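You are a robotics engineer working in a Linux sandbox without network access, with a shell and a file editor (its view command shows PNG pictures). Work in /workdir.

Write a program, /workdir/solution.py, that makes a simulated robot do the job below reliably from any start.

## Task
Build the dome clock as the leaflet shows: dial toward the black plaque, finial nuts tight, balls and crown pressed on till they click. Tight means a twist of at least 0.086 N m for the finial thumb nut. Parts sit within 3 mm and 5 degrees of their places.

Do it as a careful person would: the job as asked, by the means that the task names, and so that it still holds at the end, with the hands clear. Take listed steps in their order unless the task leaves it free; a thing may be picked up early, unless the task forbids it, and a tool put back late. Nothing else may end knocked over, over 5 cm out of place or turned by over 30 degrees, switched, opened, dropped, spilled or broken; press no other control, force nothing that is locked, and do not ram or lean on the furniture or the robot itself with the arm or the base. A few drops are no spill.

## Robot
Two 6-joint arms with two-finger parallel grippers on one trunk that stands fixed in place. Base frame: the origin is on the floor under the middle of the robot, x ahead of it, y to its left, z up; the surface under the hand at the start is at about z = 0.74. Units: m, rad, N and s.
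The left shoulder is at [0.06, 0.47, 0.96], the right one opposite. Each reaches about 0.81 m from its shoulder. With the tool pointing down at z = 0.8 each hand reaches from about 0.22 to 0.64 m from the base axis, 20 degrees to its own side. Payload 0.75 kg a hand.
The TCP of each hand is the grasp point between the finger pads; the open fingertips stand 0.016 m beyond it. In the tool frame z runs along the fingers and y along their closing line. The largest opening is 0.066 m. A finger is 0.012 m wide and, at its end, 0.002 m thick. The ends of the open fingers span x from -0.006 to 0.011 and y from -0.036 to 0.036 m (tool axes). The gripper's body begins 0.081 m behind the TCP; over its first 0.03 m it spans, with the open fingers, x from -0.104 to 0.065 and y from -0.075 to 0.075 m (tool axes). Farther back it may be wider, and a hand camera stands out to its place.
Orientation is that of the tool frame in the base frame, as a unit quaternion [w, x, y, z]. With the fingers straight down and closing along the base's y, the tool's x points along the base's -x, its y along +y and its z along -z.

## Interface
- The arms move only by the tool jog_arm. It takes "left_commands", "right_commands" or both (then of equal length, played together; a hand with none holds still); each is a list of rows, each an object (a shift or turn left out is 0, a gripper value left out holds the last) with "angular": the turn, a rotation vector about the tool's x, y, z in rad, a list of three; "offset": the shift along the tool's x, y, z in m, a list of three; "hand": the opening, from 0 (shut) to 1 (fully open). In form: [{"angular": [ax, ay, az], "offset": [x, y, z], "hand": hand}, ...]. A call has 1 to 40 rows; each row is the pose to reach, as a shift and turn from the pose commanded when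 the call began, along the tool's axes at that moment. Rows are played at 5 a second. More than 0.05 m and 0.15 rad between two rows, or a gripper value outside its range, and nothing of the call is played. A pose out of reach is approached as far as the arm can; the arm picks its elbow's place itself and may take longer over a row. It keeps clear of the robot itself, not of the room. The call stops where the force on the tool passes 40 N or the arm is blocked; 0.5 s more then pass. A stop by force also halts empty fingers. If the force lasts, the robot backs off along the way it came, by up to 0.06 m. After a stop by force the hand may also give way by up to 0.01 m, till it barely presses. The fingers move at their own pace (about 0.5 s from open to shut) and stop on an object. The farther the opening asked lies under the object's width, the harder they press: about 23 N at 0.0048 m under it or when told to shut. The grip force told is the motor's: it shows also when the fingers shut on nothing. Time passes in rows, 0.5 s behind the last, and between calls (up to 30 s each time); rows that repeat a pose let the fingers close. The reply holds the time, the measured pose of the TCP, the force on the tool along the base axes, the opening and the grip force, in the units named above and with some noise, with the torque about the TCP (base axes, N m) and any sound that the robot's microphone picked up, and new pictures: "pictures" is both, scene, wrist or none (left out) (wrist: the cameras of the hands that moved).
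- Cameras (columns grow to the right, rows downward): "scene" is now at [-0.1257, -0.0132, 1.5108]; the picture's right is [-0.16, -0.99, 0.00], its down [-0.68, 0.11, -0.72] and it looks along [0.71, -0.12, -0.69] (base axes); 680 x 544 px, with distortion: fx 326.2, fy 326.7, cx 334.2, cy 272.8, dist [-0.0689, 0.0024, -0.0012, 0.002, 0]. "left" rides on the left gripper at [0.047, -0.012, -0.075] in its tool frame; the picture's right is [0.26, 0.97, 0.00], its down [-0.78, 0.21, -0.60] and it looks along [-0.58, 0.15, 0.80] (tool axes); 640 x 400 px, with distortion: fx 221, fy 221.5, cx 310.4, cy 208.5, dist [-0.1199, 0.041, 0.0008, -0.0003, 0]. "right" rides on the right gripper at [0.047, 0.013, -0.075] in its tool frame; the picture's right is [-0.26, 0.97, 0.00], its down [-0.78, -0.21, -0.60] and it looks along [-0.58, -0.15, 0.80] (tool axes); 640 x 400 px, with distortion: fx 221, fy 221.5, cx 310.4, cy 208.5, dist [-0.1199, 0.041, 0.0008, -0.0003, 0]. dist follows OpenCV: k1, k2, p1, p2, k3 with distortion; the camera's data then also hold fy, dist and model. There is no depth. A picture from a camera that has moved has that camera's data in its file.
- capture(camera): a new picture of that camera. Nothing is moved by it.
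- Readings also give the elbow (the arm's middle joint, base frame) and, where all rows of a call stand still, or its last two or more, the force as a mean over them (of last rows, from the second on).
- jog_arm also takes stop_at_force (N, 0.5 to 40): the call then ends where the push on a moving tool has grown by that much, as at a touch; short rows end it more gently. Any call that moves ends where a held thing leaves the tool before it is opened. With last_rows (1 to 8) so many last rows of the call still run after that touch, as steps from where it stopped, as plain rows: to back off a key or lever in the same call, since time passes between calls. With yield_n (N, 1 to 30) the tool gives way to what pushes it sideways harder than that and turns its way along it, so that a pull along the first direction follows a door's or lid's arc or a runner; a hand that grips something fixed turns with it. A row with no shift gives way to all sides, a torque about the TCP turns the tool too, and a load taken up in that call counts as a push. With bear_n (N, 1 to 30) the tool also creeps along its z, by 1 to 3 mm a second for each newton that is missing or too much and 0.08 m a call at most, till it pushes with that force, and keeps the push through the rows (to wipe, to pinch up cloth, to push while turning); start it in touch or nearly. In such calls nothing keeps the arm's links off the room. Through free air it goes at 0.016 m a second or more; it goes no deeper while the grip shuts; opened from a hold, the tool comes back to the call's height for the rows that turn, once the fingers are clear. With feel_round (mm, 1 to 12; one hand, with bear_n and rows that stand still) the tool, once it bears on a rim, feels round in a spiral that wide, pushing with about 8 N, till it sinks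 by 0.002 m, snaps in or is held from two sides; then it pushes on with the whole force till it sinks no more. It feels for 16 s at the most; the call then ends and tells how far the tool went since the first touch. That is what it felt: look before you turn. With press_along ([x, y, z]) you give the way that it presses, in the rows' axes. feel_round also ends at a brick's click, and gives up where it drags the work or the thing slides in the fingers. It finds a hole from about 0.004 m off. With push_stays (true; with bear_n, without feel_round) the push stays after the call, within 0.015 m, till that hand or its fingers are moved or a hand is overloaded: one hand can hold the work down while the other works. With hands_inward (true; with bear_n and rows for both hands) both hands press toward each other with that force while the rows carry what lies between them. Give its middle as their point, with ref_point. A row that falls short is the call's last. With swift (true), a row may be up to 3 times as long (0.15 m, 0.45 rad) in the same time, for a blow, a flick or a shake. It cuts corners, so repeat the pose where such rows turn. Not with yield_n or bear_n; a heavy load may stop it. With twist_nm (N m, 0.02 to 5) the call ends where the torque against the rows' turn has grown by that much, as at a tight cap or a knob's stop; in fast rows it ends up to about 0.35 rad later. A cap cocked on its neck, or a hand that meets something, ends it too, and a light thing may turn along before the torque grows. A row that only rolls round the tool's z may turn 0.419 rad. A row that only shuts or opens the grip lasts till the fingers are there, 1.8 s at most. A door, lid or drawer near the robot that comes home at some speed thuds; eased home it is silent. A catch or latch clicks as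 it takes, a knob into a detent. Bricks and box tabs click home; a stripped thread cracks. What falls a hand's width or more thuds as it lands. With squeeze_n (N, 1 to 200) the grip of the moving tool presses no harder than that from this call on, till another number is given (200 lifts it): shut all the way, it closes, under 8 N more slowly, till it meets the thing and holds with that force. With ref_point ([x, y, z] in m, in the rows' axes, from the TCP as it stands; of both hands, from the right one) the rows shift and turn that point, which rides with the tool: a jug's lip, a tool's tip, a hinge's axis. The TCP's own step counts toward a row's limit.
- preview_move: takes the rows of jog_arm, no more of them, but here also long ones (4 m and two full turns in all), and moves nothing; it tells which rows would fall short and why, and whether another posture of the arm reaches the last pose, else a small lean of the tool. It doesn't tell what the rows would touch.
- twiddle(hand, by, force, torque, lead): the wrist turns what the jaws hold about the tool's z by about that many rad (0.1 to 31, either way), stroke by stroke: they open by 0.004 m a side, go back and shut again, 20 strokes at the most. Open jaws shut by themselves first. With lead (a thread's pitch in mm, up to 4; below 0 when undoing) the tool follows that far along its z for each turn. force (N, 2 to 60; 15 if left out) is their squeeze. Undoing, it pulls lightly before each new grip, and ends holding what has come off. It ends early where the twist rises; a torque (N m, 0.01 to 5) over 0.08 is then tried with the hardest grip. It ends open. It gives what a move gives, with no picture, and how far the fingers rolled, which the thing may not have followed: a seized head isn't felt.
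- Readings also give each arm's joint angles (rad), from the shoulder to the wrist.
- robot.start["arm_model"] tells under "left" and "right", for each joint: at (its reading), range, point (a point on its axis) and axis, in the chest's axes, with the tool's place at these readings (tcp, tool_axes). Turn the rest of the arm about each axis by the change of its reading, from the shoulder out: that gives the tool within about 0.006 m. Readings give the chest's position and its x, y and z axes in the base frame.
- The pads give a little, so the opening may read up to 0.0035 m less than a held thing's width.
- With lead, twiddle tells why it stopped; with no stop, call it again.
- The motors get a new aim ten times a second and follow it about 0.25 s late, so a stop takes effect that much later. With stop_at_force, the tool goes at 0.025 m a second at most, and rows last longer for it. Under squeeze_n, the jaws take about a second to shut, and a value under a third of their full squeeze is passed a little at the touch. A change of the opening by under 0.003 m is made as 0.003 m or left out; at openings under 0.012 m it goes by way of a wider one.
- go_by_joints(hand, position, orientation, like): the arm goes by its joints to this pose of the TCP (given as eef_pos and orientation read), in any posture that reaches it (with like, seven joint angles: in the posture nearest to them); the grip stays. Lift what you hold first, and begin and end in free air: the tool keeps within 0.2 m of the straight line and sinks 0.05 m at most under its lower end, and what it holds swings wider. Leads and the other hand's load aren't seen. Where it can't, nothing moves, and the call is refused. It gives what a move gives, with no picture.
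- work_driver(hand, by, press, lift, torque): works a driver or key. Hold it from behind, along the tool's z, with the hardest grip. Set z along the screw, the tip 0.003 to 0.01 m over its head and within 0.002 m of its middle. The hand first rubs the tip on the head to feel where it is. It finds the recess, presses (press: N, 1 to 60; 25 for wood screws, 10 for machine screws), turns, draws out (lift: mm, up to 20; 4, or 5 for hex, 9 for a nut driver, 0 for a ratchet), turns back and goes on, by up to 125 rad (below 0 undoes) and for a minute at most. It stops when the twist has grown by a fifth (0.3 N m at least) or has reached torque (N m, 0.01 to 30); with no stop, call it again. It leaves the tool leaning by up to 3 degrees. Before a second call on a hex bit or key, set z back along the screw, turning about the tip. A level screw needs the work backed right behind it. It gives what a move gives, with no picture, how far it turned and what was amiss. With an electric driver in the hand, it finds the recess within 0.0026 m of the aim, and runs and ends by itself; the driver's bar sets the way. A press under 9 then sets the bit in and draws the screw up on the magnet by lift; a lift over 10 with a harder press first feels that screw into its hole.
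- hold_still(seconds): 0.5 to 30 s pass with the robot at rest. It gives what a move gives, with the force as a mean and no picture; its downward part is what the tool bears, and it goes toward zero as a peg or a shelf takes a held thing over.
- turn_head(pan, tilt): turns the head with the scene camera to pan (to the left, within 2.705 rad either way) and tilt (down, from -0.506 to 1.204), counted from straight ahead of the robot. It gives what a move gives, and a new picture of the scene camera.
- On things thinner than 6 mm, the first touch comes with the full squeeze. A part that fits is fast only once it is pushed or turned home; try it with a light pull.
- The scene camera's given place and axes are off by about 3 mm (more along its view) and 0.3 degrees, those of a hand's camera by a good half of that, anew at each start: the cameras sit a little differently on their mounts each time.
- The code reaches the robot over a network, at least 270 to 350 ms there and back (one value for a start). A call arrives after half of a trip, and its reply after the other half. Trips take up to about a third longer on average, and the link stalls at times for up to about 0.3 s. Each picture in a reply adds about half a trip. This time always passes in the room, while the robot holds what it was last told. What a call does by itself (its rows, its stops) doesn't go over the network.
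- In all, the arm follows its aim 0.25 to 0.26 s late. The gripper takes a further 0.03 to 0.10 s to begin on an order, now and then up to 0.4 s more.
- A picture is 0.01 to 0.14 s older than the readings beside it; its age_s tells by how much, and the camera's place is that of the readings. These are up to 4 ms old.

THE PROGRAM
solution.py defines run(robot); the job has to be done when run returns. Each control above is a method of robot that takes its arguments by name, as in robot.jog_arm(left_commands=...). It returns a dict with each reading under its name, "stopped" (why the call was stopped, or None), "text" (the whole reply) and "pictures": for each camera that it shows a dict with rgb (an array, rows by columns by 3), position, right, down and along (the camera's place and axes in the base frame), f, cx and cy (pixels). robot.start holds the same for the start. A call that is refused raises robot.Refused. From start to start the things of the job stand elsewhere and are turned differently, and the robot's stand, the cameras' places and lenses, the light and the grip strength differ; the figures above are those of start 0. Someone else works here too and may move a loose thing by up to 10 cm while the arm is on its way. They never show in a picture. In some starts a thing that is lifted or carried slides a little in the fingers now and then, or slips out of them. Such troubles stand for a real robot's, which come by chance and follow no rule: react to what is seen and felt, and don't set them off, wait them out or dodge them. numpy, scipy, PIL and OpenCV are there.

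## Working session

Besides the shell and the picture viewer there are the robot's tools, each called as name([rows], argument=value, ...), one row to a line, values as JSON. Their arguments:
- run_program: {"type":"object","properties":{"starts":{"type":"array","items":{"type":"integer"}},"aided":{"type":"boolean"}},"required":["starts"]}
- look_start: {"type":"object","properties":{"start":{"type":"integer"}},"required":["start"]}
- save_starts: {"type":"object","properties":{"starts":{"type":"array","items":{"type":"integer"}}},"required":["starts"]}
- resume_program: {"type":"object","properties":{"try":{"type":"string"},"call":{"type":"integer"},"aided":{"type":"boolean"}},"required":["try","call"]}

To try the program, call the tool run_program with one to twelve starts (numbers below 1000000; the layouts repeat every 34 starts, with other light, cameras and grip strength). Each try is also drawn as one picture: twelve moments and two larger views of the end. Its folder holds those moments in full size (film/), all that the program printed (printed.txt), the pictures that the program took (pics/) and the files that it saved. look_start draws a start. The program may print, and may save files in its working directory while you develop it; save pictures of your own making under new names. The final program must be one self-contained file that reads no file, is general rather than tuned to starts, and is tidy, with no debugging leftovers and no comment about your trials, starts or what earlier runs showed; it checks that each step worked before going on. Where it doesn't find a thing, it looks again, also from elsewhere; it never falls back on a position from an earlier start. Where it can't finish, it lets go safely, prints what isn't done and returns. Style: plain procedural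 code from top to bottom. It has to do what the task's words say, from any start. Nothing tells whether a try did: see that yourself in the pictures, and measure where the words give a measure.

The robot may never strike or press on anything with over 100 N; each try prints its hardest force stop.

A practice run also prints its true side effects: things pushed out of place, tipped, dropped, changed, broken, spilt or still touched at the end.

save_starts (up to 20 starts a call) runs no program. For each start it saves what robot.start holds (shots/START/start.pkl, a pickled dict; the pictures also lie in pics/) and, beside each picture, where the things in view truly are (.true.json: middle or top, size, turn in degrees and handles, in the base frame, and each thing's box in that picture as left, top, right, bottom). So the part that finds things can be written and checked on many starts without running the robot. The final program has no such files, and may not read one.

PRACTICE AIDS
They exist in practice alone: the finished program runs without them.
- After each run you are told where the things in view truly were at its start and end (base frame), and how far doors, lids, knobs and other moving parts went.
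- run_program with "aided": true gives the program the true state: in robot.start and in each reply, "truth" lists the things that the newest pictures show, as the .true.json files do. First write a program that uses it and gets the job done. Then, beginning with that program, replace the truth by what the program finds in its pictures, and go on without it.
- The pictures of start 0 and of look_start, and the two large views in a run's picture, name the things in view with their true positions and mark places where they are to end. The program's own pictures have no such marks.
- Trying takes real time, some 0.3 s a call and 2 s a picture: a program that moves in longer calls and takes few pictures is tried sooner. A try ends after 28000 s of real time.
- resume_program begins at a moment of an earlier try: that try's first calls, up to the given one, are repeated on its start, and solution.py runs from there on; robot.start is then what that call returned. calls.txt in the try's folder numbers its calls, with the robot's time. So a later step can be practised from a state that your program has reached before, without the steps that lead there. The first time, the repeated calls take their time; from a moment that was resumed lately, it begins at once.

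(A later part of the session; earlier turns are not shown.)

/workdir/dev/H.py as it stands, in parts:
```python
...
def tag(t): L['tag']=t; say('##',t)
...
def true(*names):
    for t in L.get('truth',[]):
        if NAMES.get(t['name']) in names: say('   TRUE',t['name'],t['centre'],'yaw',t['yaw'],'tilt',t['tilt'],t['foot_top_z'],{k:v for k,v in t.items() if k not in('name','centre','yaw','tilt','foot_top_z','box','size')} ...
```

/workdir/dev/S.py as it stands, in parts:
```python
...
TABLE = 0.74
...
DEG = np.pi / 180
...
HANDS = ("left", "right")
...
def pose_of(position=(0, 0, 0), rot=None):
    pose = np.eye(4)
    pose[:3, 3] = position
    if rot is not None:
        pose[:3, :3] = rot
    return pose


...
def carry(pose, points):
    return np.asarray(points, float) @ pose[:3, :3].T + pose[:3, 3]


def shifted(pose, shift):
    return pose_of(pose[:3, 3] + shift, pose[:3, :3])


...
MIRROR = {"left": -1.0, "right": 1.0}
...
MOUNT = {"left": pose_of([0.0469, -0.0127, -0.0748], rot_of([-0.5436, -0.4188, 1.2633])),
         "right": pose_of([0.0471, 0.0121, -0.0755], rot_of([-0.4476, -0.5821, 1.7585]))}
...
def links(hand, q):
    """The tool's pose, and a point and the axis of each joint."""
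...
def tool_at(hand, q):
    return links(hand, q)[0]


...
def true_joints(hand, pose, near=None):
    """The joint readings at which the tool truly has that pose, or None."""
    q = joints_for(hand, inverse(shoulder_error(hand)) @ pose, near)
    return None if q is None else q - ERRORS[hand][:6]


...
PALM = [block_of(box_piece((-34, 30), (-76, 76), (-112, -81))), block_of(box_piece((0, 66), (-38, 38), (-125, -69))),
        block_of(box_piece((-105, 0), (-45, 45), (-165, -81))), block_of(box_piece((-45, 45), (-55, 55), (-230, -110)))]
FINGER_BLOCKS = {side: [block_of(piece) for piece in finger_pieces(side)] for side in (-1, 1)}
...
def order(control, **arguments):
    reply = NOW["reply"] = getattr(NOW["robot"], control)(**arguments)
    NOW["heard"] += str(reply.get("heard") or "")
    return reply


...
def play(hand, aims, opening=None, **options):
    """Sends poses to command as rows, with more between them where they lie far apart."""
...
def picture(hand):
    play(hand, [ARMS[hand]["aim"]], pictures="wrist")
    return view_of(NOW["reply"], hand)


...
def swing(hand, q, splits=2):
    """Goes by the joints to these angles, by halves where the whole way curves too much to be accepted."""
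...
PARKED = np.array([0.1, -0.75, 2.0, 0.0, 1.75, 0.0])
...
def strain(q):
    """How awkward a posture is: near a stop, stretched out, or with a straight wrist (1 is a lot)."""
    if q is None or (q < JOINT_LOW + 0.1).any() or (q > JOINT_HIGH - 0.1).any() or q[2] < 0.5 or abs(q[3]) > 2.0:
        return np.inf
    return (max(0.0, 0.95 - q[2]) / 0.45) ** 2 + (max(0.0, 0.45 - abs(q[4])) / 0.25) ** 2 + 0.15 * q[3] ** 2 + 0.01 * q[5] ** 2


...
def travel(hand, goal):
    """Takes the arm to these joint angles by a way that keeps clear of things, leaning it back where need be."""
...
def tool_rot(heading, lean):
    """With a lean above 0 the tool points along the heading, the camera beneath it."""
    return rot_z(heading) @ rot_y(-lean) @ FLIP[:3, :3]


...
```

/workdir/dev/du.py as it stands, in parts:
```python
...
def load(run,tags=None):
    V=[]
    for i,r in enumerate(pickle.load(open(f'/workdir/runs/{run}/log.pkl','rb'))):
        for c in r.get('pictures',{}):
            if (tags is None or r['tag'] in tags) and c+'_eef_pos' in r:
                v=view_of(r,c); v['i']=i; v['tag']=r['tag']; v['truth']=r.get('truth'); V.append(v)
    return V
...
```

```bash
cd /workdir; cat src/h_grips.py src/i_handling.py
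```

```text
# ---------------------------------------------------------------- choosing a grip

SPOKES = 24
LIFT = 0.08
LEANS = np.array([-40, -30, -15, 0, 15, 30, 40, 50, 60])
# Where a thing is taken: the height of the pads on it, how far beyond the TCP that lies, its width there (mm),
# how far the tool may lean (degrees), and on which of the SPOKES headings in the thing's own frame.
GRIPS = {
    "base": (35, 10, 17.4, 30, range(SPOKES)),
    "pendulum": (55, 6, 10.7, 50, range(SPOKES)),
    "ball": (8.8, 10, 19.6, 50, range(SPOKES)),
    "pillar": (60, 6, 15.5, 50, range(SPOKES)),
    "platform": (1.5, 9, 27.4, 30, (0, 12)),
    "nut": (9.5, 10.5, 15, 50, range(SPOKES)),
    "movement": (44, 6, 47.5, 50, (6, 18)),
    "crown": (20, 10.2, 16, 50, range(SPOKES)),
    "dome": (214, 7, 23.5, 60, range(SPOKES)),
}
LENGTH = {"nut": 28.0, "crown": 34.0}


def upright(pose):
    return tilt_of(pose) < 0.2


def heading_of(pose):
    """Where a thing's axis points if it lies or leans, else where its own x points."""
    return yaw_of(pose) if upright(pose) else float(np.arctan2(pose[1, 2], pose[0, 2]))


def tool_rot(heading, lean):
    """With a lean above 0 the tool points along the heading, the camera beneath it."""
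    return rot_z(heading) @ rot_y(-lean) @ FLIP[:3, :3]


def grips_on(kind, pose):
    """The grips that could take the thing where it is; the fingers close level, across its axis or at need along it."""
    height, depth, width, steepest, spokes = GRIPS[kind]
    ways = [(spoke, height, width, 0.0) for spoke in (spokes if upright(pose) else (0, SPOKES // 2))]
    if kind in LENGTH and not upright(pose):
        ways += [(spoke, LENGTH[kind] / 2, LENGTH[kind], 2.0) for spoke in (SPOKES // 4, 3 * SPOKES // 4)]
    grips = []
    for lean in LEANS[np.abs(LEANS) <= steepest] * DEG:
        for spoke, height, width, cost in ways:
            rot = tool_rot(heading_of(pose) + spoke * 2 * np.pi / SPOKES, lean)
            pad = MM * np.array([4.7 + 1.5 * np.sin(lean), 0, depth + 2 * abs(np.sin(lean))])
            if kind == "nut" and upright(pose) and lean == 0:
                pad[0] = 1 * MM  # near the axis that the wrist rolls about
            tool = pose_of(carry(pose, height * MM * UP) - rot @ pad, rot)
            grips.append({"grip": inverse(pose) @ tool, "pad": pad, "width": width * MM, "cost": cost,
                          "opening": min(WIDEST, (width + 13) * MM)})
    return grips


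def all_round(pose, count=SPOKES):
    """The pose turned about the vertical through its origin, in so many steps."""
    return [twisted(pose, np.r_[0, 0, 0, 0, 0, k * 2 * np.pi / count]) for k in range(count)]


def station(hand, tool, rise):
    """A place of the tool that is reached from so far straight above, with the cost of its postures."""
    path = joints_along(hand, (shifted(tool, share * rise * UP) for share in (0, 0.15, 0.4, 0.7, 1)))
    cost = np.inf
    if path:
        cost = 0.5 * strain(path[0]) + 0.3 * strain(path[-1]) + 25 * bands(hand, path[0])[1][1] + 0.5 * tilt_of(tool @ FLIP) ** 2
    return {"hand": hand, "tool": tool, "rise": rise, "path": path, "cost": cost, "crowding": None}


def crowding(place, opening, cloud, own=None):
    """What it costs that things stand near the hand on its way down to a station."""
    if place["crowding"] is None:
        room = 1.0
        for q in place["path"]:
            room = min(room, clearance(place["hand"], q, opening, cloud, limit=0.012))
            if room < 0.001 or (own is not None and clearance(place["hand"], q, opening, own, limit=0.002) < 0.001):
                room = 0.0
                break
        place["room"] = room
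        place["crowding"] = np.inf if room < 0.001 else 3 * (1 - room / 0.012) ** 3
    return place["crowding"]


def plan_carry(thing, here, goals, drop, steepest=None, hands=HANDS):
    """The best way to take a thing from 'here' and set it at one of the goals with one hand, or None.

    It is let down from 'drop' above the goal, the tool leaning by 'steepest' at most.
    """
    kind = thing["kind"]
    lowest = -np.cos(((GRIPS[kind][3] if steepest is None else steepest) + 4) * DEG)
    options, goals = [], np.array(goals)
    for hand in hands:
        sets = {}
        for grip in grips_on(kind, here):
            ends = [end for end in goals @ grip["grip"] if end[2, 2] < lowest]
            take = station(hand, here @ grip["grip"], LIFT) if ends else {"cost": np.inf}
            for end in ends if take["cost"] < np.inf else ():
                key = np.floor(end[:3] * [100, 100, 100, 2000] + 0.37).tobytes()
                if key not in sets:
                    sets[key] = station(hand, end, drop)
                options.append((grip["cost"] + take["cost"] + 1.5 * sets[key]["cost"], take, sets[key], grip))
    cloud, own, best = obstacles([thing["name"]]), carry(here, KINDS[kind]["skin"]), {"cost": np.inf}
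    for cost, take, put_down, grip in sorted(options, key=lambda option: option[0]):
        if cost >= best["cost"]:
            break
        cost += crowding(take, grip["opening"], cloud, own)
        if cost < best["cost"]:
            cost += crowding(put_down, grip["opening"] - 0.004, cloud)
        if cost < best["cost"]:
            best = dict(grip, cost=cost, hand=take["hand"], take=take, set=put_down,
                        goal=put_down["tool"] @ inverse(grip["grip"]))
    return best if best["cost"] < np.inf else None


def resting(kind, spot, tilt=0.0, heading=0.0):
    """The pose of a thing that rests on the table with its axis so tilted, its middle over the spot."""
    rot, solid = rot_z(heading) @ rot_y(tilt), KINDS[kind]["solid"]
    middle = rot @ solid["middle"]
    return pose_of([spot[0] - middle[0], spot[1] - middle[1], TABLE - (np.vstack(solid["corners"]) @ rot[2]).min()], rot)


def free_spots(thing):
    """Places on the table with room for the thing and a hand, the handiest first."""
    cloud, spots = obstacles([thing["name"]], [ROOM["reserved"]]), ROOM["table"]
    footprint = np.linalg.norm(KINDS[thing["kind"]]["hull"]["corners"][:, :2], axis=1).max()
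    room = KDTree(cloud[:, :2]).query(spots)[0] - max(footprint, 0.017)
    tall = KDTree(cloud[cloud[:, 2] > TABLE + 0.05, :2]).query(spots)[0]
    reach = np.min([np.linalg.norm(spots - SHOULDER[hand][:2], axis=1) for hand in HANDS], axis=0)
    cost = (np.maximum(0.06 - room, 0) / 0.04) ** 2 + (np.maximum(0.14 - tall, 0) / 0.08) ** 2 + ((reach - 0.43) / 0.15) ** 2
    cost += 2 * np.linalg.norm(spots - place_of(thing)[:2, 3], axis=1) + 2 * np.abs(spots[:, 1])
    chosen = []
    for k in np.argsort(cost):
        if room[k] > 0.018 and ROOM["inside"][k] > footprint + 0.02 and all(norm(spots[k] - spot) > 0.07 for spot in chosen):
            chosen.append(spots[k])
    return chosen[:14]


def plan_stop(thing, onward):
    """The best carry to a place on the table from where the thing is better to take: upright if that can be."""
    kind, here = thing["kind"], place_of(thing)
    tilts = [0.0] * (kind != "crown") + [min(tilt_of(here), 75 * DEG) if kind == "ball" else tilt_of(here)] * (not upright(here))
    for tilt in tilts:
        best = {"total": np.inf}
        for number, spot in enumerate(free_spots(thing)):
            rests = [resting(kind, spot, tilt, k * 2 * np.pi / SPOKES) for k in range(SPOKES)]
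            if best["total"] < 3 + 0.5 * number or not plan_carry(thing, here, rests, LIFT):
                continue
            for group in [rests] if tilt == 0 and not KINDS[kind]["turns"] else [[rest] for rest in rests[::2]]:
                if tilt and kind != "crown":
                    later = plan_carry(thing, group[0], all_round(resting(kind, spot)), LIFT)
                else:
                    later = onward(group[0])
                first = later and later["cost"] < best["total"] and plan_carry(thing, here, group, LIFT)
                if first and first["cost"] + later["cost"] + 0.1 * number < best["total"]:
                    best = dict(first, total=first["cost"] + later["cost"] + 0.1 * number)
        if best["total"] < np.inf:
            return best
    return None


# ---------------------------------------------------------------- taking things and setting them down

SEARCH = [np.zeros(3)] + [radius * MM * np.array([np.cos(a), np.sin(a), 0])
                          for radius, count in ((1.0, 6), (2.0, 10)) for a in np.arange(count) * 2 * np.pi / count + radius]


def look(hand):
    view = picture(hand)
    view["seen"] = notice(view)
    return view


def holds(thing):
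    return abs(width_now(thing["where"]) - thing["width"]) < 0.0045


def tool_for(thing, pose, height=0.0):
    """The tool's pose that has the held thing so high above this pose."""
    return shifted(pose, height * UP) @ inverse(thing["in_hand"])


def squared(in_hand, plan):
    """A pose in the hand once the pads have centred the thing and turned it square to them."""
    pinch = carry(plan["grip"], plan["pad"])
    rot = rot_between(in_hand[:3, :3] @ plan["grip"][:3, 1], np.array([0, 1.0, 0])) @ in_hand[:3, :3]
    return pose_of(carry(in_hand, pinch) * [1, 0, 1] - rot @ pinch, rot)


def measure_held(thing, view, spread):
    """Corrects the thing's pose in the hand by a picture; the spread is of shifts and turns about the pads."""
    tool, kind = view["tool"], KINDS[thing["kind"]]
    lever = np.eye(6)
    lever[:3, 3:] = np.cross(np.eye(3), thing["in_hand"][:3, 3] - thing["pad"]).T
    axes = np.kron(np.eye(2), tool[:3, :3]) @ lever
    found = fit(view, kind["features"], tool @ thing["in_hand"], axes @ np.diag(np.square(spread)) @ axes.T)
    if found["share"] > 0.5:
        thing["in_hand"] = inverse(tool) @ found["pose"]
    return found["share"] > 0.5


def lower(hand, goal, heights):
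    """Steps down through these heights above the goal, steering with the wrist. False at a touch."""
    for height in heights:
        if not sink(hand, shifted(goal, height * UP)):
            return False
        nudge(hand, 0.6 * np.clip(miss(hand, goal), -0.003, 0.003))
    return True


def rise(hand, height):
    """Straight up, slowly at first."""
    start = tool_now(hand)
    if height > 0.02:
        slide(hand, shifted(start, 0.012 * UP), pace=0.006, learn=False)
    return slide(hand, shifted(start, height * UP), pace=0.015)


def reach_for(thing, plan):
    """Brings the open fingers round the thing, looking on the way. False if it is no longer where it was."""
    hand, was = plan["hand"], place_of(thing)
    ARMS[hand]["point"] = plan["pad"]
    set_opening(hand, plan["opening"])
    travel(hand, plan["take"]["path"][-1])
    for height in (0.03, 0.012):
        if thing["name"] not in look(hand)["seen"]:
            return False
        if gap(was, place_of(thing)) > 0.006:
            return False
        slide(hand, shifted(place_of(thing) @ plan["grip"], height * UP))
    lower(hand, place_of(thing) @ plan["grip"], (0.005, 0))
    return True


def take(thing, plan):
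    """Takes the thing by the plan's grip and lifts it; False if it isn't in the hand then."""
    hand = plan["hand"]
    if not reach_for(thing, plan):
        return False
    set_opening(hand, 0)
    thing.update(where=hand, in_hand=squared(inverse(tool_now(hand)) @ place_of(thing), plan), pad=plan["pad"],
                 width=plan["width"], opening=plan["opening"] - 0.004)
    if not holds(thing):
        set_opening(hand, plan["opening"])
    rise(hand, LIFT)
    if holds(thing):
        turn = 0.002 if thing["kind"] == "ball" else 0.02
        measure_held(thing, picture(hand), [0.001, 0.0005, 0.001, 0.3 * turn, turn, 0.3 * turn])
    return holds(thing)


def bring(thing, plan, goal):
    """Carries the held thing to the top of the plan's way down to the goal."""
    hand = plan["hand"]
    ARMS[hand]["point"] = thing["in_hand"][:3, 3]
    q = true_joints(hand, tool_for(thing, goal, plan["set"]["rise"]), plan["set"]["path"][-1])
    travel(hand, plan["set"]["path"][-1] if q is None else q)


def release(thing, pose, spread, where, height):
    """Opens the hand and lifts it away."""
    hand = thing["where"]
    set_opening(hand, thing["opening"])
    thing = put(thing["name"], thing["kind"], pose, spread, where)
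    rise(hand, height)
    return thing


def set_down(thing, plan):
    """Sets the held thing on the table at the plan's goal and sees where it came to rest."""
    hand, goal = plan["hand"], plan["goal"]
    bring(thing, plan, goal)
    look(hand)
    for height in (0.03, 0.012):
        slide(hand, tool_for(thing, goal, height))
    lower(hand, tool_for(thing, goal), (0.005, 0.002, 0, -0.002))
    turn = 0.002 if upright(goal) and not KINDS[thing["kind"]]["turns"] else 0.2
    thing = release(thing, goal, np.array([0.003, 0.003, 0.0003, 0.002, 0.002, turn]), "loose", LIFT)
    return thing["name"] in look(hand)["seen"]
```

```bash
cd /workdir; cat dev/H.py dev/X.py dev/du.py dev/lg.py dev/v.py dev/build.py; cat solution.py; ls runs | tail -30
```

```text
"""dev harness: logs every call, keeps replies (pictures included) for later."""
import sys, time, traceback
sys.path.insert(0,'/workdir/dev')
from du import *
import S
L={'f':None,'n':0,'replies':[],'tag':'','t0':0}
def say(*a,show=False):
    print(*a,file=L['f'],flush=True)
    if show: print(*a)
def tag(t): L['tag']=t; say('##',t)
def brief(r,h):
    p=S.tool_now(h)
    return f"{h[0].upper()} {np.round(p[:3,3]*1000,1)} F{r[h+'_wrist_force']} T{r[h+'_wrist_torque']} w{r[h+'_gripper_width']*1000:.1f} g{r[h+'_gripper_force']}"
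def begin(robot,n=0):
    L.update(f=open('log.txt','w'),n=n,replies=[],t0=time.time())
    S.NOW.update(robot=robot,reply=robot.start)
    for h in HANDS: S.ARMS[h]['aim']=read_pose(robot.start,h)
    L['replies'].append(dict(robot.start,tag='start',n=n))
    inner=S.order
    def order(control,**a):
        try: r=inner(control,**a)
        except robot.Refused as e:
            say('REFUSED',control,e); raise
        L['n']+=1
        h=a.get('hand') or ('left' if 'left_commands' in a else 'right' if 'right_commands' in a else None)
        extra=[l for l in r['text'].split('\n') if l and not l.startswith(('left_','right_','chest','head','time')) and 'joints allow' not in l]
        opts={k:v for k,v in a.items() if not k.endswith('commands') and k not in('hand','position','orientation','like') and v!='none'}
        say(f"{L['n']:4d} {r.get('time',0):6.1f}/{time.time()-L['t0']:.0f} {control[:6]}{len(a.get(str(h)+'_commands',[]))}",brief(r,h) if h and h+'_eef_pos' in r else '',opts or '',r['stopped'] or '',extra or '')
        k=dict(r,tag=L['tag'],n=L['n'],errors={c:e.copy() for c,e in S.ERRORS.items()},args=a)
        if r.get('pictures'):
            k['things']={t['name']:(t['kind'],t['where'],S.place_of(t)) for t in S.THINGS.values()}
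            k['pictures']={c:dict(p,rgb=cv2.imencode('.jpg',p['rgb'][...,::-1],[cv2.IMWRITE_JPEG_QUALITY,97,cv2.IMWRITE_JPEG_SAMPLING_FACTOR,cv2.IMWRITE_JPEG_SAMPLING_FACTOR_444])[1]) for c,p in r['pictures'].items()}
        L['replies'].append(k)
        if r.get('truth'): L['truth']=r['truth']
        return r
    S.order=order
    return order
def end():
    pickle.dump(L['replies'],open('log.pkl','wb')); say('real time %.0f'%(time.time()-L['t0']))
STATE=('THINGS','STAYS','DOUBT','ERRORS','ARMS','ROOM','COLOUR_GAIN')
def checkpoint(name):
    pickle.dump((L['n'],{k:getattr(S,k) for k in STATE}),open(f'ck_{name}.pkl','wb')); say('CHECKPOINT',name,L['n'])
def restore(path):
    n,d=pickle.load(open(path,'rb')); L['n']=n
    for k,v in d.items():
        o=getattr(S,k)
        if isinstance(o,list): o[:]=v
        else: o.clear(); o.update(v)
def guarded(f):
    def run(robot):
        begin(robot)
        try: f(robot)
        except Exception: say(traceback.format_exc()[-900:],show=True)
        finally: end()
    return run
def replies(run):
    R=pickle.load(open(glob.glob(f'/workdir/runs/{run}*/log.pkl')[0],'rb'))
    return {r['n']:r for r in R}
def view_at(R,n,cam=None,errors=True):
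    r=R[n]; cam=cam or list(r['pictures'])[0]; p=r['pictures'][cam]
    if p['rgb'].ndim<3: p['rgb']=cv2.imdecode(p['rgb'],1)[...,::-1]
    if errors and 'errors' in r:
        for c,e in r['errors'].items(): S.ERRORS[c]=e.copy()
    v=view_of(r,cam); v['n']=n; v['tag']=r['tag']; v['things']=r.get('things'); return v
def ori(az,lean=0): return rot_z(az*DEG)@rot_y(-lean*DEG)@FLIP[:3,:3]
def azim(h,p): return np.degrees(np.arctan2(p[1]-SHOULDER[h][1],p[0]-SHOULDER[h][0]))


def true(*names):
    for t in L.get('truth',[]):
        if NAMES.get(t['name']) in names: say('   TRUE',t['name'],t['centre'],'yaw',t['yaw'],'tilt',t['tilt'],t['foot_top_z'],{k:v for k,v in t.items() if k not in('name','centre','yaw','tilt','foot_top_z','box','size')})
"""experiment helpers"""
from H import *
def fake_table(x0=.23):
    g=np.stack(np.meshgrid(np.arange(x0,.75,.01),np.arange(-.55,.55,.01)),-1).reshape(-1,2)
    ROOM.update(table=g,inside=np.minimum(g[:,0]-x0,.55-np.abs(g[:,1])),reserved=np.zeros((0,3)))
    for t in THINGS.values():
        if not KINDS[t['kind']]['turns'] and upright(t['stay']['pose']): t['stay']['prior'][5,5]=1/.002**2
def splan(p):
    if not p: return 'None'
    return f"{p['hand']} cost {p['cost']:.2f} tot {p.get('total',0):.2f} lean {tilt_of(p['take']['tool']@FLIP)/DEG:.0f}->{tilt_of(p['set']['tool']@FLIP)/DEG:.0f} w {p['width']*1e3:.0f} goal {np.round(p['goal'][:3,3]*1e3)} tilt {tilt_of(p['goal'])/DEG:.0f} head {heading_of(p['goal'])/DEG:.0f} room {p['take']['room']*1e3:.0f},{p['set']['room']*1e3:.0f}"
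def after_bear(h):
    ARMS[h]['aim']=tool_at(h,command_for(h,joints_now(h))+[0,.008,0,0,0,0])
def bear(h,n,rows=10,**o):
    R=tool_now(h)[:3,:3]
    return S.order('jog_arm',**{h+'_commands':[{'offset':[0,0,0]}]*rows},bear_n=n,press_along=(R.T@-UP).tolist(),pictures='none',**o)
def at(t,goal): say('   at',np.round((place_of(t)[:3,3]-goal[:3,3])*1e3,1),'tilt %.1f'%(tilt_of(place_of(t))/DEG),'heard',S.NOW['heard'])
def side_view(h,point,az,dist=.16,lean=62):
    best=None
    for a in range(0,360,10):
        for l in (-45,-60,-75,45):
            R=ori(a,l); T=pose_of(np.array(point)-R@[-.035,0,dist-.075],R); q=true_joints(h,T)
            c=strain(q)
            if c<3 and clearance(h,q,.066,obstacles(),limit=.03)>.02:
                c+=.3*(l>0)+abs(wrap((a+180*(l<0)-az)*DEG))
                if best is None or c<best[0]: best=(c,q)
def fetch(name,onward):
    for k in range(3):
        t=THINGS[name]; p=onward(place_of(t)); say('direct',splan(p))
        if p and p['cost']<6: return t,p
        p=plan_stop(t,onward); say('stop',splan(p)); tag('take '+name)
        if not take(t,p): raise RuntimeError('not taken')
        say('in hand',twist_between(inverse(p['grip']),t['in_hand'])*1e3); tag('down '+name)
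        ok=set_down(t,p); say('landed',ok,twist_between(p['goal'],place_of(THINGS[name]))*1e3); true(t['kind'])
import sys; sys.path.insert(0,'/workdir/dev')
import build
if open('/workdir/dev/S.py').read()!=build.source(): open('/workdir/dev/S.py','w').write(build.source())
import S, pickle, json, glob, numpy as np, cv2
from S import *
from sheet import *
from dl import truth
np.set_printoptions(suppress=True,linewidth=200,precision=2)
def load(run,tags=None):
    V=[]
    for i,r in enumerate(pickle.load(open(f'/workdir/runs/{run}/log.pkl','rb'))):
        for c in r.get('pictures',{}):
            if (tags is None or r['tag'] in tags) and c+'_eef_pos' in r:
                v=view_of(r,c); v['i']=i; v['tag']=r['tag']; v['truth']=r.get('truth'); V.append(v)
    return V
def overlay(view,items,box=None,zoom=3,edges=False,size=None,gain=1):
    """items: (body,pose,stuff)"""
    H,W=view['covered'].shape
    if box is None:
        P=np.vstack([pixels_of(view,carry(p,np.vstack(b['corners']))) for b,p,*_ in items]); lo=P.min(0);hi=P.max(0); c=(lo+hi)/2; r=min((hi-lo).max()/2+8,200)
        box=(int(c[0]-r),int(c[1]-r),int(c[0]-r)+int(2*r),int(c[1]-r)+int(2*r))
    if size: zoom=size/(box[2]-box[0])
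    im=Image.fromarray(np.clip(view['rgb']*gain,0,255).astype(np.uint8)).crop(box); im=im.resize((round(im.size[0]*zoom),round(im.size[1]*zoom)),Image.BICUBIC); d=ImageDraw.Draw(im)
    for b,p,*st in items:
        eye=carry(inverse(p),view['pose'][:3,3]); X,_,_=outline(b,eye,4/zoom/view['focal'][0],0.3/221)
        for u in (pixels_of(view,carry(p,X))-box[:2]+.5)*zoom-.5: d.point(tuple(np.round(u)),fill=(255,0,255)); d.point(tuple(np.round(u)+[1,0]),fill=(255,0,255))
        if edges and st:
            for u in (edge_terms(view,b,p,st[0],3)[3]-box[:2]+.5)*zoom-.5: d.point(tuple(np.round(u)),fill=(0,255,255))
    return im
def cal12():
    for h,e in (('left',[7.9,-1.0,3.3,-25.5,-19.0,24.9, -2.9,-1.7,.5, 5.3,-1.1, -1.6,-.4,.6,-1.3,-2.9,1.0]),('right',[1.5,-14.9,1.5,-1.1,-32.7,61.2, -6.4,-.2,-.6, -3.7,10.4, -.6,-.2,-1.2,.5,-3.3,.4])): ERRORS[h][:]=np.array(e)/1000
def rectified(view,centre,half,size=400,up=None,gain=1):
    """A virtual pinhole view looking straight at 'centre', +-half m across, vertical up."""
    eye=view['pose'][:3,3]; z=unit(np.array(centre)-eye); up=UP if up is None else np.array(up,float)
    x=unit(np.cross(z,up)); y=np.cross(z,x)
    g=(np.arange(size)+.5)/size*2-1
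    P=np.array(centre)+half*(g[None,:,None]*x+g[:,None,None]*y)
    px=pixels_of(view,P).astype(np.float32)
    im=cv2.remap(view['rgb'],px[...,0],px[...,1],cv2.INTER_CUBIC)
    def proj(X):
        d=np.asarray(X)-eye; d=d/(d@z)[...,None]*norm(np.array(centre)-eye)
        return np.stack([d@x,d@y],-1)/half*size/2+size/2-.5
    return Image.fromarray(np.clip(im*gain,0,255).astype(np.uint8)),proj
def show(view,centre,half,items=(),size=400,up=None,gain=1,step=3):
    im,proj=rectified(view,centre,half,size,up,gain); d=ImageDraw.Draw(im)
    for b,p,*st in items:
        eye=carry(inverse(p),view['pose'][:3,3]); dist=norm(np.array(centre)-view['pose'][:3,3])
        X,_,_=outline(b,eye,step*2*half/size/dist,0.2/221)
        for u in proj(carry(p,X)): d.point(tuple(np.round(u)),fill=(255,0,255))
    return im
NAMES={'clock base':'base','pendulum':'pendulum','clock pillar':'pillar','clock platform':'platform','clock movement':'movement','glass dome':'dome','pendulum ball':'ball','finial thumb nut':'nut','clock crown':'crown','clock parts board':'board','crown block':'block'}
def truth_poses(T):
    out=[]
    for t in T:
        k=NAMES.get(t['name'])
        if not k: continue
        x,y,z=t['centre']; R=rot_z(t['yaw']*DEG); foot=t['foot_top_z'][0]
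        if k in('nut','crown') and t['tilt']>45:
            R=R@rot_z(np.pi*(k=='crown'))@rot_y(np.pi/2); p=np.array([x,y,foot+{'nut':.008,'crown':.0084}[k]])-R[:,2]*{'nut':.014,'crown':.017}[k]
        else: p=np.array([x,y,.7595 if k=='platform' and abs(foot-.76)<.002 else foot])+R@[0,{'base':.001,'movement':.002}.get(k,0),0]
        out.append((k,pose_of(p,R)))
    return out
def seed(T,noise=0,spread=None,rng=np.random.default_rng(0)):
    THINGS.clear(); STAYS.clear(); n={}
    for k,p in truth_poses(T):
        n[k]=n.get(k,-1)+1; name=k+(str(n[k]) if k in('ball','nut','pillar') else '')
        put(name,k,twisted(p,np.r_[rng.normal(size=2)*noise,0,0,0,rng.normal()*noise*5]),np.array([.01,.01,.0003,.002,.002,.1]) if spread is None else spread)
def compare(T):
    P=truth_poses(T); out=[]
    for t in THINGS.values():
        c=[p for k,p in P if k==t['kind']]
        if not c: continue
        p=place_of(t); mid=KINDS[t['kind']]['features'][0][0]['middle']*(t['kind'] in('nut','crown','ball')); q=min(c,key=lambda q:gap(p,q)); n=KINDS[t['kind']]['turns']
        ang=wrap(yaw_of(p)-yaw_of(q),2*np.pi/n)/DEG if n else np.arccos(np.clip(p[:3,2]@q[:3,2],-1,1))/DEG
        out.append((t['name'],(carry(p,mid)-carry(q,mid))*1e3,ang,len(t['stay']['sightings'])))
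    return out
def pcompare(T): print('; '.join(f"{n} {d[0]:.1f},{d[1]:.1f},{d[2]:.1f} {a:.1f}° n{k}" for n,d,a,k in compare(T)))
"""lg.py run [from] [to]: compact log"""
import sys,re,glob
a=int(sys.argv[2]) if len(sys.argv)>2 else 0; b=int(sys.argv[3]) if len(sys.argv)>3 else 99999; n=0; out=[]
for l in open(glob.glob(f'/workdir/runs/{sys.argv[1]}*/log.txt')[0]):
    m=re.match(r' *(\d+) +[\d./]+ (\w+) ',l)
    if m: n=int(m.group(1))
    if not a<=n<=b: continue
    l=re.sub(r", 'press_along': \[[^]]*\]","",l.rstrip()); l=re.sub(r' T\[[^]]*\]','',l) if 'T' not in sys.argv[4:] else l; l=l.replace("{'pictures': 'wrist'}",'pic').replace('jog_ar','j'); l=re.sub(r' +',' ',l)
    if l.startswith(' at') and out: out[-1]+=' |'+l.replace('heard','')
    else: out.append(l)
print('\n'.join(x[:260] for x in out))
"""v.py run n1,n2,... [half mm] [thing|tcp] [size]: rectified crops with the believed outlines"""
import sys; sys.path.insert(0,'/workdir/dev')
from H import *
R=replies(sys.argv[1]); ns=[int(x) for x in sys.argv[2].split(',')]; half=float(sys.argv[3])/1000 if len(sys.argv)>3 else 0; what=sys.argv[4] if len(sys.argv)>4 else 'tcp'; size=int(sys.argv[5]) if len(sys.argv)>5 else 400
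ims=[]; ns=[next(m for m in sorted(R) if m>=n and R[m].get('pictures')) for n in ns]
for n in ns:
    v=view_at(R,n); items=[(b,p) for k,w,p in v['things'].values() for b,st in KINDS[k]['features'] if carry(inverse(v['pose'])@p,b['middle'])[2]>0.02]
    if not half:
        ims.append(overlay(v,items,box=(0,0)+v['rgb'].shape[1::-1],zoom=1)); continue
    c=carry(v['tool'],[.003,0,float(what[3:] or 12)/1000]) if what.startswith('tcp') else carry(v['things'][what][2],KINDS[v['things'][what][0]]['solid']['middle'])
    up=None if abs(unit(c-v['pose'][:3,3])[2])<.8 else -v['tool'][:3,0]
    ims.append(show(v,c,half,items,size,up=up,gain=1.3,step=6))
sheet(ims,min(len(ims),(1280//ims[0].size[0])),'/workdir/tmp/v.png',ns)
import glob,sys
def source(): return ''.join(open(f).read() for f in sorted(glob.glob('/workdir/src/*.py')))
if __name__=='__main__':
    open('/workdir/dev/S.py','w').write(source())
import sys; sys.path.insert(0,'/workdir/dev')
from X import *
@guarded
def run(robot):
    restore('/workdir/runs/025_start46/ck_nut8.pkl'); h='left'; c=np.array([.3322,.0375,.84187]); P=ARMS[h]['point']
    rest(h,opening=.026); roll(h,.26)
    for i in range(5):
        m=(c-carry(tool_now(h),P))[:2]; dz=tool_now(h)[2,3]-.016-c[2]-.004
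        if norm(m)<.001 and abs(dz)<.0015: break
        rest(h,m,np.clip(dz/.003,-1,.6))
    set_opening(h,0); rest(h); picture(h); true('nut','base')
    for k in range(22):
        a=.07
        r=S.order('jog_arm',left_commands=[{'angular':[0,0,a]}]*5,pictures='wrist' if k%4==3 else 'none'); ARMS[h]['aim']=spun(ARMS[h]['aim'],a)
        say('   at lead6 %.0f'%(1e3*twist_between(read_pose(r,h),ARMS[h]['aim'])[5]),[l for l in r['text'].split('\n') if 'mean' in l] if k==0 else '')
        if k%4==3: true('nut','base')
    rest(h,opening=.026); rise(h,.06); picture(h); true('base','nut'); checkpoint('nutdone')
003_start12
004_start12
005_start12
005_start46
006_start12
007_start1
008_start12
009_start12
010_start12
010_start20
010_start3
011_start3
012_start12
013_start12
014_start12
015_start12
016_start46
017_start46
018_start46
019_start46
020_start46
021_start46
022_start46
023_start46
024_start46
025_start46
026_start46
```

View /workdir/start0/pics/000_scene.png

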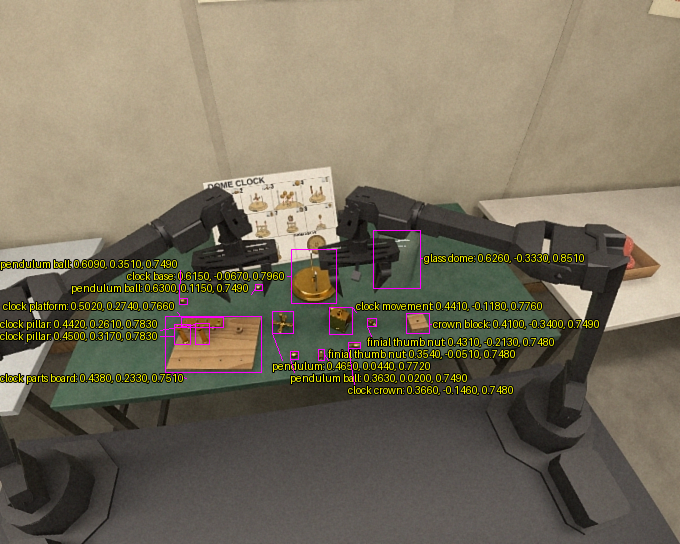

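```bash
cd /workdir; ls shots/0 shots/0/pics; python3 -c "
import json,glob
T=json.load(open(glob.glob('shots/0/pics/*scene.true.json')[0]))
for t in (T if isinstance(T,list) else T['things']): print(t)
" | cut -c1-260; cat dev/dl.py dev/sheet.py; cat tmp/plan.py; grep -n "" runs/005_start12/*.py 2>/dev/null | head -0; ls runs/005_start12 runs/016_start46 | head -30
```

```text
shots/0:
pics
start.pkl

shots/0/pics:
000_left.json
000_left.png
000_left.true.json
000_right.json
000_right.png
000_right.true.json
000_scene.json
000_scene.png
000_scene.true.json
{'name': 'clock base', 'centre': [0.615, -0.067, 0.796], 'size': [0.154, 0.156, 0.113], 'yaw': 2.0, 'tilt': 0, 'foot_top_z': [0.74, 0.853], 'box': [291, 249, 336, 303]}
{'name': 'pendulum', 'centre': [0.465, 0.044, 0.772], 'size': [0.047, 0.047, 0.064], 'yaw': 25.0, 'tilt': 0, 'foot_top_z': [0.74, 0.804], 'box': [272, 311, 293, 333]}
{'name': 'clock pillar', 'centre': [0.45, 0.317, 0.783], 'size': [0.017, 0.016, 0.07], 'yaw': -98.0, 'tilt': 0, 'foot_top_z': [0.748, 0.818], 'box': [174, 324, 190, 344]}
{'name': 'clock pillar', 'centre': [0.442, 0.261, 0.783], 'size': [0.017, 0.016, 0.07], 'yaw': -98.0, 'tilt': 0, 'foot_top_z': [0.748, 0.818], 'box': [195, 323, 209, 344]}
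{'name': 'clock platform', 'centre': [0.502, 0.274, 0.766], 'size': [0.116, 0.028, 0.013], 'yaw': -98.0, 'tilt': 0, 'foot_top_z': [0.76, 0.773], 'box': [181, 317, 223, 327]}
{'name': 'clock movement', 'centre': [0.441, -0.118, 0.776], 'size': [0.062, 0.032, 0.072], 'yaw': 53.0, 'tilt': 0, 'foot_top_z': [0.74, 0.812], 'box': [329, 307, 352, 334]}
{'name': 'glass dome', 'centre': [0.626, -0.333, 0.851], 'size': [0.134, 0.134, 0.222], 'yaw': -145.0, 'tilt': 0, 'foot_top_z': [0.74, 0.962], 'box': [373, 230, 420, 288]}
{'name': 'pendulum ball', 'centre': [0.503, -0.105, 0.749], 'size': [0.021, 0.021, 0.019], 'yaw': 106.0, 'tilt': 0, 'foot_top_z': [0.74, 0.759]}
{'name': 'pendulum ball', 'centre': [0.363, 0.02, 0.749], 'size': [0.021, 0.021, 0.019], 'yaw': -75.0, 'tilt': 0, 'foot_top_z': [0.74, 0.759], 'box': [290, 351, 298, 359]}
{'name': 'pendulum ball', 'centre': [0.63, 0.115, 0.749], 'size': [0.021, 0.021, 0.019], 'yaw': 76.0, 'tilt': 0, 'foot_top_z': [0.74, 0.759], 'box': [255, 284, 262, 290]}
{'name': 'pendulum ball', 'centre': [0.609, 0.351, 0.749], 'size': [0.021, 0.021, 0.019], 'yaw': 34.0, 'tilt': 0, 'foot_top_z': [0.74, 0.759], 'box': [179, 298, 187, 304]}
{'name': 'finial thumb nut', 'centre': [0.431, -0.213, 0.748], 'size': [0.016, 0.016, 0.028], 'yaw': -145.0, 'tilt': 90, 'foot_top_z': [0.74, 0.756], 'box': [367, 318, 376, 326]}
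{'name': 'finial thumb nut', 'centre': [0.354, -0.051, 0.748], 'size': [0.016, 0.016, 0.028], 'yaw': -8.0, 'tilt': 90, 'foot_top_z': [0.74, 0.756], 'box': [318, 349, 324, 360]}
{'name': 'clock crown', 'centre': [0.366, -0.146, 0.748], 'size': [0.017, 0.017, 0.034], 'yaw': 83.0, 'tilt': 90, 'foot_top_z': [0.74, 0.757], 'box': [348, 342, 360, 348]}
{'name': 'clock parts board', 'centre': [0.438, 0.233, 0.751], 'size': [0.23, 0.17, 0.022], 'yaw': -98.0, 'tilt': 0, 'foot_top_z': [0.74, 0.762], 'box': [165, 316, 261, 372]}
{'name': 'crown block', 'centre': [0.41, -0.34, 0.749], 'size': [0.05, 0.05, 0.019], 'yaw': -90.0, 'tilt': 0, 'foot_top_z': [0.74, 0.759], 'box': [406, 313, 429, 333]}
import numpy as np, pickle, json
from scipy.spatial.transform import Rotation as Rot
def q2R(q): return Rot.from_quat([q[1],q[2],q[3],q[0]]).as_matrix()
def R2q(R):
    x,y,z,w=Rot.from_matrix(R).as_quat(); return [float(w),float(x),float(y),float(z)]
DOWN=np.diag([-1.,1,-1])
SH={'left':np.array([0.06,0.47,0.96]),'right':np.array([0.06,-0.47,0.96])}
def ori(yaw=0,pitch=0,roll=0):
    return Rot.from_euler('z',yaw,degrees=True).as_matrix()@Rot.from_euler('y',-pitch,degrees=True).as_matrix()@DOWN@Rot.from_euler('z',roll,degrees=True).as_matrix()
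def az(h,p): return np.degrees(np.arctan2(p[1]-SH[h][1],p[0]-SH[h][0]))
class Dev:
    def __init__(s,robot):
        s.r=robot; st=robot.start; s.last=st; s.log=[]; s.f=open('log.txt','w')
        s.cmd={h:(np.array(st[h+'_eef_pos']),q2R(st[h+'_orientation'])) for h in ('left','right')}
    def rec(s,r,tag):
        s.last=r
        d={k:v for k,v in r.items()}; d['tag']=tag; d['cmd']=dict(s.cmd)
        s.log.append(d)
    def out(s,*a): print(*a,file=s.f,flush=True)
    def save(s): pickle.dump(s.log,open('log.pkl','wb'))
    def show(s,h,r,tag=''):
        p,R=s.cmd[h]; e=np.array(r[h+'_eef_pos'])-p; a=Rot.from_matrix(q2R(r[h+'_orientation'])@R.T).as_rotvec(degrees=True)
        extra=[l for l in r['text'].split('\n') if not l.startswith(('left_','right_','chest','head','time')) and 'joints allow' not in l]
        s.out(f"{r['time']:6.1f} {tag} {h} at {np.round(r[h+'_eef_pos'],4)} err {np.round(e*1000,1)} {np.round(a,1)} F {r[h+'_wrist_force']} T {r[h+'_wrist_torque']} w {r[h+'_gripper_width']} g {r[h+'_gripper_force']}",r['stopped'],extra)
    def move(s,h,p,R,pics='none',tag='',hand=None,step=0.035,hold=0,**kw):
        p0,R0=s.cmd[h]; p=np.array(p,float)
        d=R0.T@(p-p0); rv=Rot.from_matrix(R0.T@R).as_rotvec()
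        n=int(max(np.linalg.norm(d)/step,np.linalg.norm(rv)/0.14))+1
        rows=[{'offset':(d*k/n).tolist(),'angular':(rv*k/n).tolist()} for k in list(range(1,n+1))+[n]*hold]
        if hand is not None:
            for r in rows: r['hand']=hand
        r=s.r.jog_arm(**{h+'_commands':rows},pictures=pics,**kw)
        s.cmd[h]=(p,R); s.rec(r,tag); s.show(h,r,tag)
        return r
    def goj(s,h,p,R,tag=''):
        r=s.r.go_by_joints(hand=h,position=list(map(float,p)),orientation=R2q(R))
        s.cmd[h]=(np.array(p,float),R); s.rec(r,tag); s.show(h,r,tag)
        return r
def truth(i):
    out={}
    for c in ['scene','left','right']:
        for t in json.load(open(f'/workdir/shots/{i%34}/pics/000_{c}.true.json'))['things']:
            out[(t['name'],tuple(t['centre']))]=t
    return list(out.values())
def find(T,name): return [t for t in T if t['name']==name]
import sys,pickle,numpy as np
from PIL import Image,ImageDraw
def sheet(ims,cols,out,labels=None):
    w=max(i.size[0] for i in ims);h=max(i.size[1] for i in ims)
    W=Image.new('RGB',(w*cols,h*((len(ims)+cols-1)//cols)))
    for j,im in enumerate(ims):
        im=im.copy()
        if labels: ImageDraw.Draw(im).text((3,3),str(labels[j]),fill=(255,255,0))
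        W.paste(im,((j%cols)*w,(j//cols)*h))
    W.save(out)
import sys; sys.path.insert(0,'/workdir/dev')
from du import *
from PIL import Image, ImageDraw
def draw(poses,title='',sc=420,extra=()):
    W,H=int(1.1*sc),int(.62*sc); im=Image.new('RGB',(W,H),(40,80,60)); d=ImageDraw.Draw(im)
    f=lambda p:(W/2-p[1]*sc,H-(p[0]-.15)*sc)
    for h in HANDS:
        for r,c in((.58,(90,130,110)),):
            s=f(SHOULDER[h]); d.ellipse([s[0]-r*sc,s[1]-r*sc,s[0]+r*sc,s[1]+r*sc],outline=c)
    col={'board':(150,110,70),'block':(170,130,90),'base':(200,170,40),'dome':(120,170,200),'ball':(255,80,80),'nut':(80,255,80),'crown':(255,80,255),'movement':(255,255,255),'pendulum':(0,255,255)}
    for k,p in sorted(poses,key=lambda kp:kp[0]!='board'):
        for c in KINDS[k]['solid']['corners']:
            P=np.array([f(x) for x in carry(p,c)],np.float32); h=cv2.convexHull(P)[:,0]; d.polygon([tuple(x) for x in h],fill=col.get(k,(230,200,90)))
        if k=='base':
            for s in(-1,1): u=f(carry(p,[s*.049,0,0])); d.ellipse([u[0]-2,u[1]-2,u[0]+2,u[1]+2],fill=(0,0,0))
            d.line([f(p[:3,3]),f(carry(p,[0,-.077,0]))],fill=(0,0,0))
    for P in extra:
        for x in P: d.point(f(x),fill=(255,255,255))
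    d.text((2,2),title); return im
if __name__=='__main__':
    for part in (0,1):
        ims=[draw(truth_poses(truth(i)),str(i)) for i in range(17*part,17*part+17)]
        sheet(ims,3,f'/workdir/tmp/sheet{part}.png')
runs/005_start12:
calls.txt
film
film.png
log.pkl
pics
printed.txt
sfm.pkl
solution.py

runs/016_start46:
calls.txt
ck_ball0.pkl
ck_ball1.pkl
ck_ball2.pkl
ck_ball3.pkl
ck_pend.pkl
film
film.png
log.pkl
log.txt
pics
printed.txt
solution.py
```

```bash
cd /workdir; cat > tmp/s1.py <<'E'
import sys; sys.path.insert(0,'/workdir/dev')
from H import *
print('parked',tool_at('left',PARKED)[:3,3], links('left',PARKED)[1][2:4])
for h in HANDS:
    s=-MIRROR[h]
    for x,y,head,lean in ((.30,.10,-15,-10),(.46,.20,-100,-15),(.34,.36,0,-20),(.42,.16,90,-15)):
        T=pose_of([x,s*y,1.02],tool_rot(s*head*DEG,lean*DEG)); q=true_joints(h,T)
        C=T@MOUNT[h]; aim=C[:3,3]+C[:3,2]*(TABLE-C[2,3])/C[2,2]
        low=min(carry(T,b['corners'])[:,2].min() for b in PALM+FINGER_BLOCKS[1]); far=max(carry(T,b['corners'])[:,0].max() for b in PALM)
        print(h,q,'%.2f'%strain(q),C[:3,3],aim,'%.3f %.3f'%(low,far))
import pickle
for i in range(34):
    st=pickle.load(open(f'shots/{i}/start.pkl','rb')); print(i,st['left_eef_pos'],st['right_eef_pos'],st['head pan, tilt'] if 'head pan, tilt' in st else '',st['pictures']['scene']['position']) if i%4==0 else 0
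print([k for k in st])
E
python3 tmp/s1.py
```

```text
parked [0.21 0.45 1.12] [[-0.1   0.49  1.22]
 [ 0.18  0.46  1.32]]
left [0.95 0.38 1.19 0.11 1.71 0.69] 0.01 [0.26 0.1  1.1 ] [0.45 0.11 0.74] 1.004 0.439
left [ 0.69  0.55  0.93 -0.23  1.79 -1.09] 0.02 [0.45 0.23 1.1 ] [0.49 0.08 0.74] 1.005 0.536
left [0.31 0.03 1.71 0.1  1.74 0.31] 0.00 [0.32 0.35 1.11] [0.42 0.41 0.74] 1.005 0.495
left [0.62 0.29 1.34 0.22 1.36 2.16] 0.05 [0.43 0.13 1.1 ] [0.37 0.27 0.74] 1.005 0.496
right [0.95 0.38 1.19 0.11 1.71 0.69] 0.01 [ 0.26 -0.1   1.1 ] [ 0.45 -0.11  0.74] 1.004 0.439
right [ 0.69  0.55  0.93 -0.23  1.79 -1.09] 0.02 [ 0.45 -0.23  1.11] [ 0.49 -0.08  0.74] 1.005 0.536
right [0.31 0.03 1.71 0.1  1.74 0.31] 0.00 [ 0.32 -0.35  1.11] [ 0.42 -0.41  0.74] 1.005 0.495
right [0.62 0.29 1.34 0.22 1.36 2.16] 0.05 [ 0.43 -0.13  1.11] [ 0.37 -0.27  0.74] 1.005 0.496
0 [0.3406, 0.0946, 1.0352] [0.3273, -0.1313, 1.0186] [-0.162, 0.764] [-0.13 -0.01  1.51]
4 [0.3269, 0.1351, 1.0422] [0.3489, -0.2299, 1.0285] [-0.302, 1.007] [-0.14 -0.02  1.49]
8 [0.3057, 0.1796, 1.0924] [0.2833, -0.0496, 1.0451] [0.145, 0.819] [-0.13  0.01  1.51]
12 [0.4047, 0.3006, 1.0127] [0.3389, -0.0968, 0.9749] [0.063, 0.77] [-0.13  0.01  1.51]
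16 [0.3409, 0.0919, 0.975] [0.3196, -0.1493, 1.0146] [-0.183, 1.065] [-0.14 -0.01  1.49]
20 [0.3623, 0.2929, 1.0963] [0.3499, 0.0115, 0.9723] [-0.028, 0.798] [-0.13 -0.    1.51]
24 [0.314, 0.1636, 1.0865] [0.3463, -0.0627, 1.0124] [0.168, 0.723] [-0.12  0.01  1.51]
28 [0.2676, 0.1102, 1.0734] [0.3105, -0.17, 1.0864] [-0.063, 0.831] [-0.13 -0.01  1.51]
32 [0.356, 0.2198, 1.0596] [0.2803, -0.069, 1.0585] [0.086, 0.789] [-0.13  0.01  1.51]
['stopped', 'text', 'time', 'left_eef_pos', 'left_orientation', 'left_wrist_force', 'left_wrist_torque', 'left_gripper_width', 'left_gripper_force', 'left_joint angles', 'left_elbow', 'right_eef_pos', 'right_orientation', 'right_wrist_force', 'right_wrist_torque', 'right_gripper_width', 'right_gripper_force', 'right_joint angles', 'right_elbow', 'chest position', 'chest axes', 'head pan, tilt', 'pictures', 'arm_model']
```

```bash
cd /workdir; cat > solution.py <<'E'
import sys; sys.path.insert(0,'/workdir/dev')
from X import *
@guarded
def run(robot):
    for h in HANDS:
        play(h,[shifted(ARMS[h]['aim'],max(0.01,1.06-ARMS[h]['aim'][2,3])*UP)])
        swing(h,PARKED)
    tag('scene'); S.order('turn_head',pan=0.0,tilt=0.85)
    for h in HANDS:
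        s=-MIRROR[h]; tag('high')
        for x,y,head,lean in ((.36,.36,0,-15),(.43,.16,90,-15),(.32,.10,-15,-5),(.46,.22,-95,-15)):
            travel(h,true_joints(h,pose_of([x,s*y,1.03],tool_rot(s*head*DEG,lean*DEG)))); picture(h)
E
```

```text
(no output)
```

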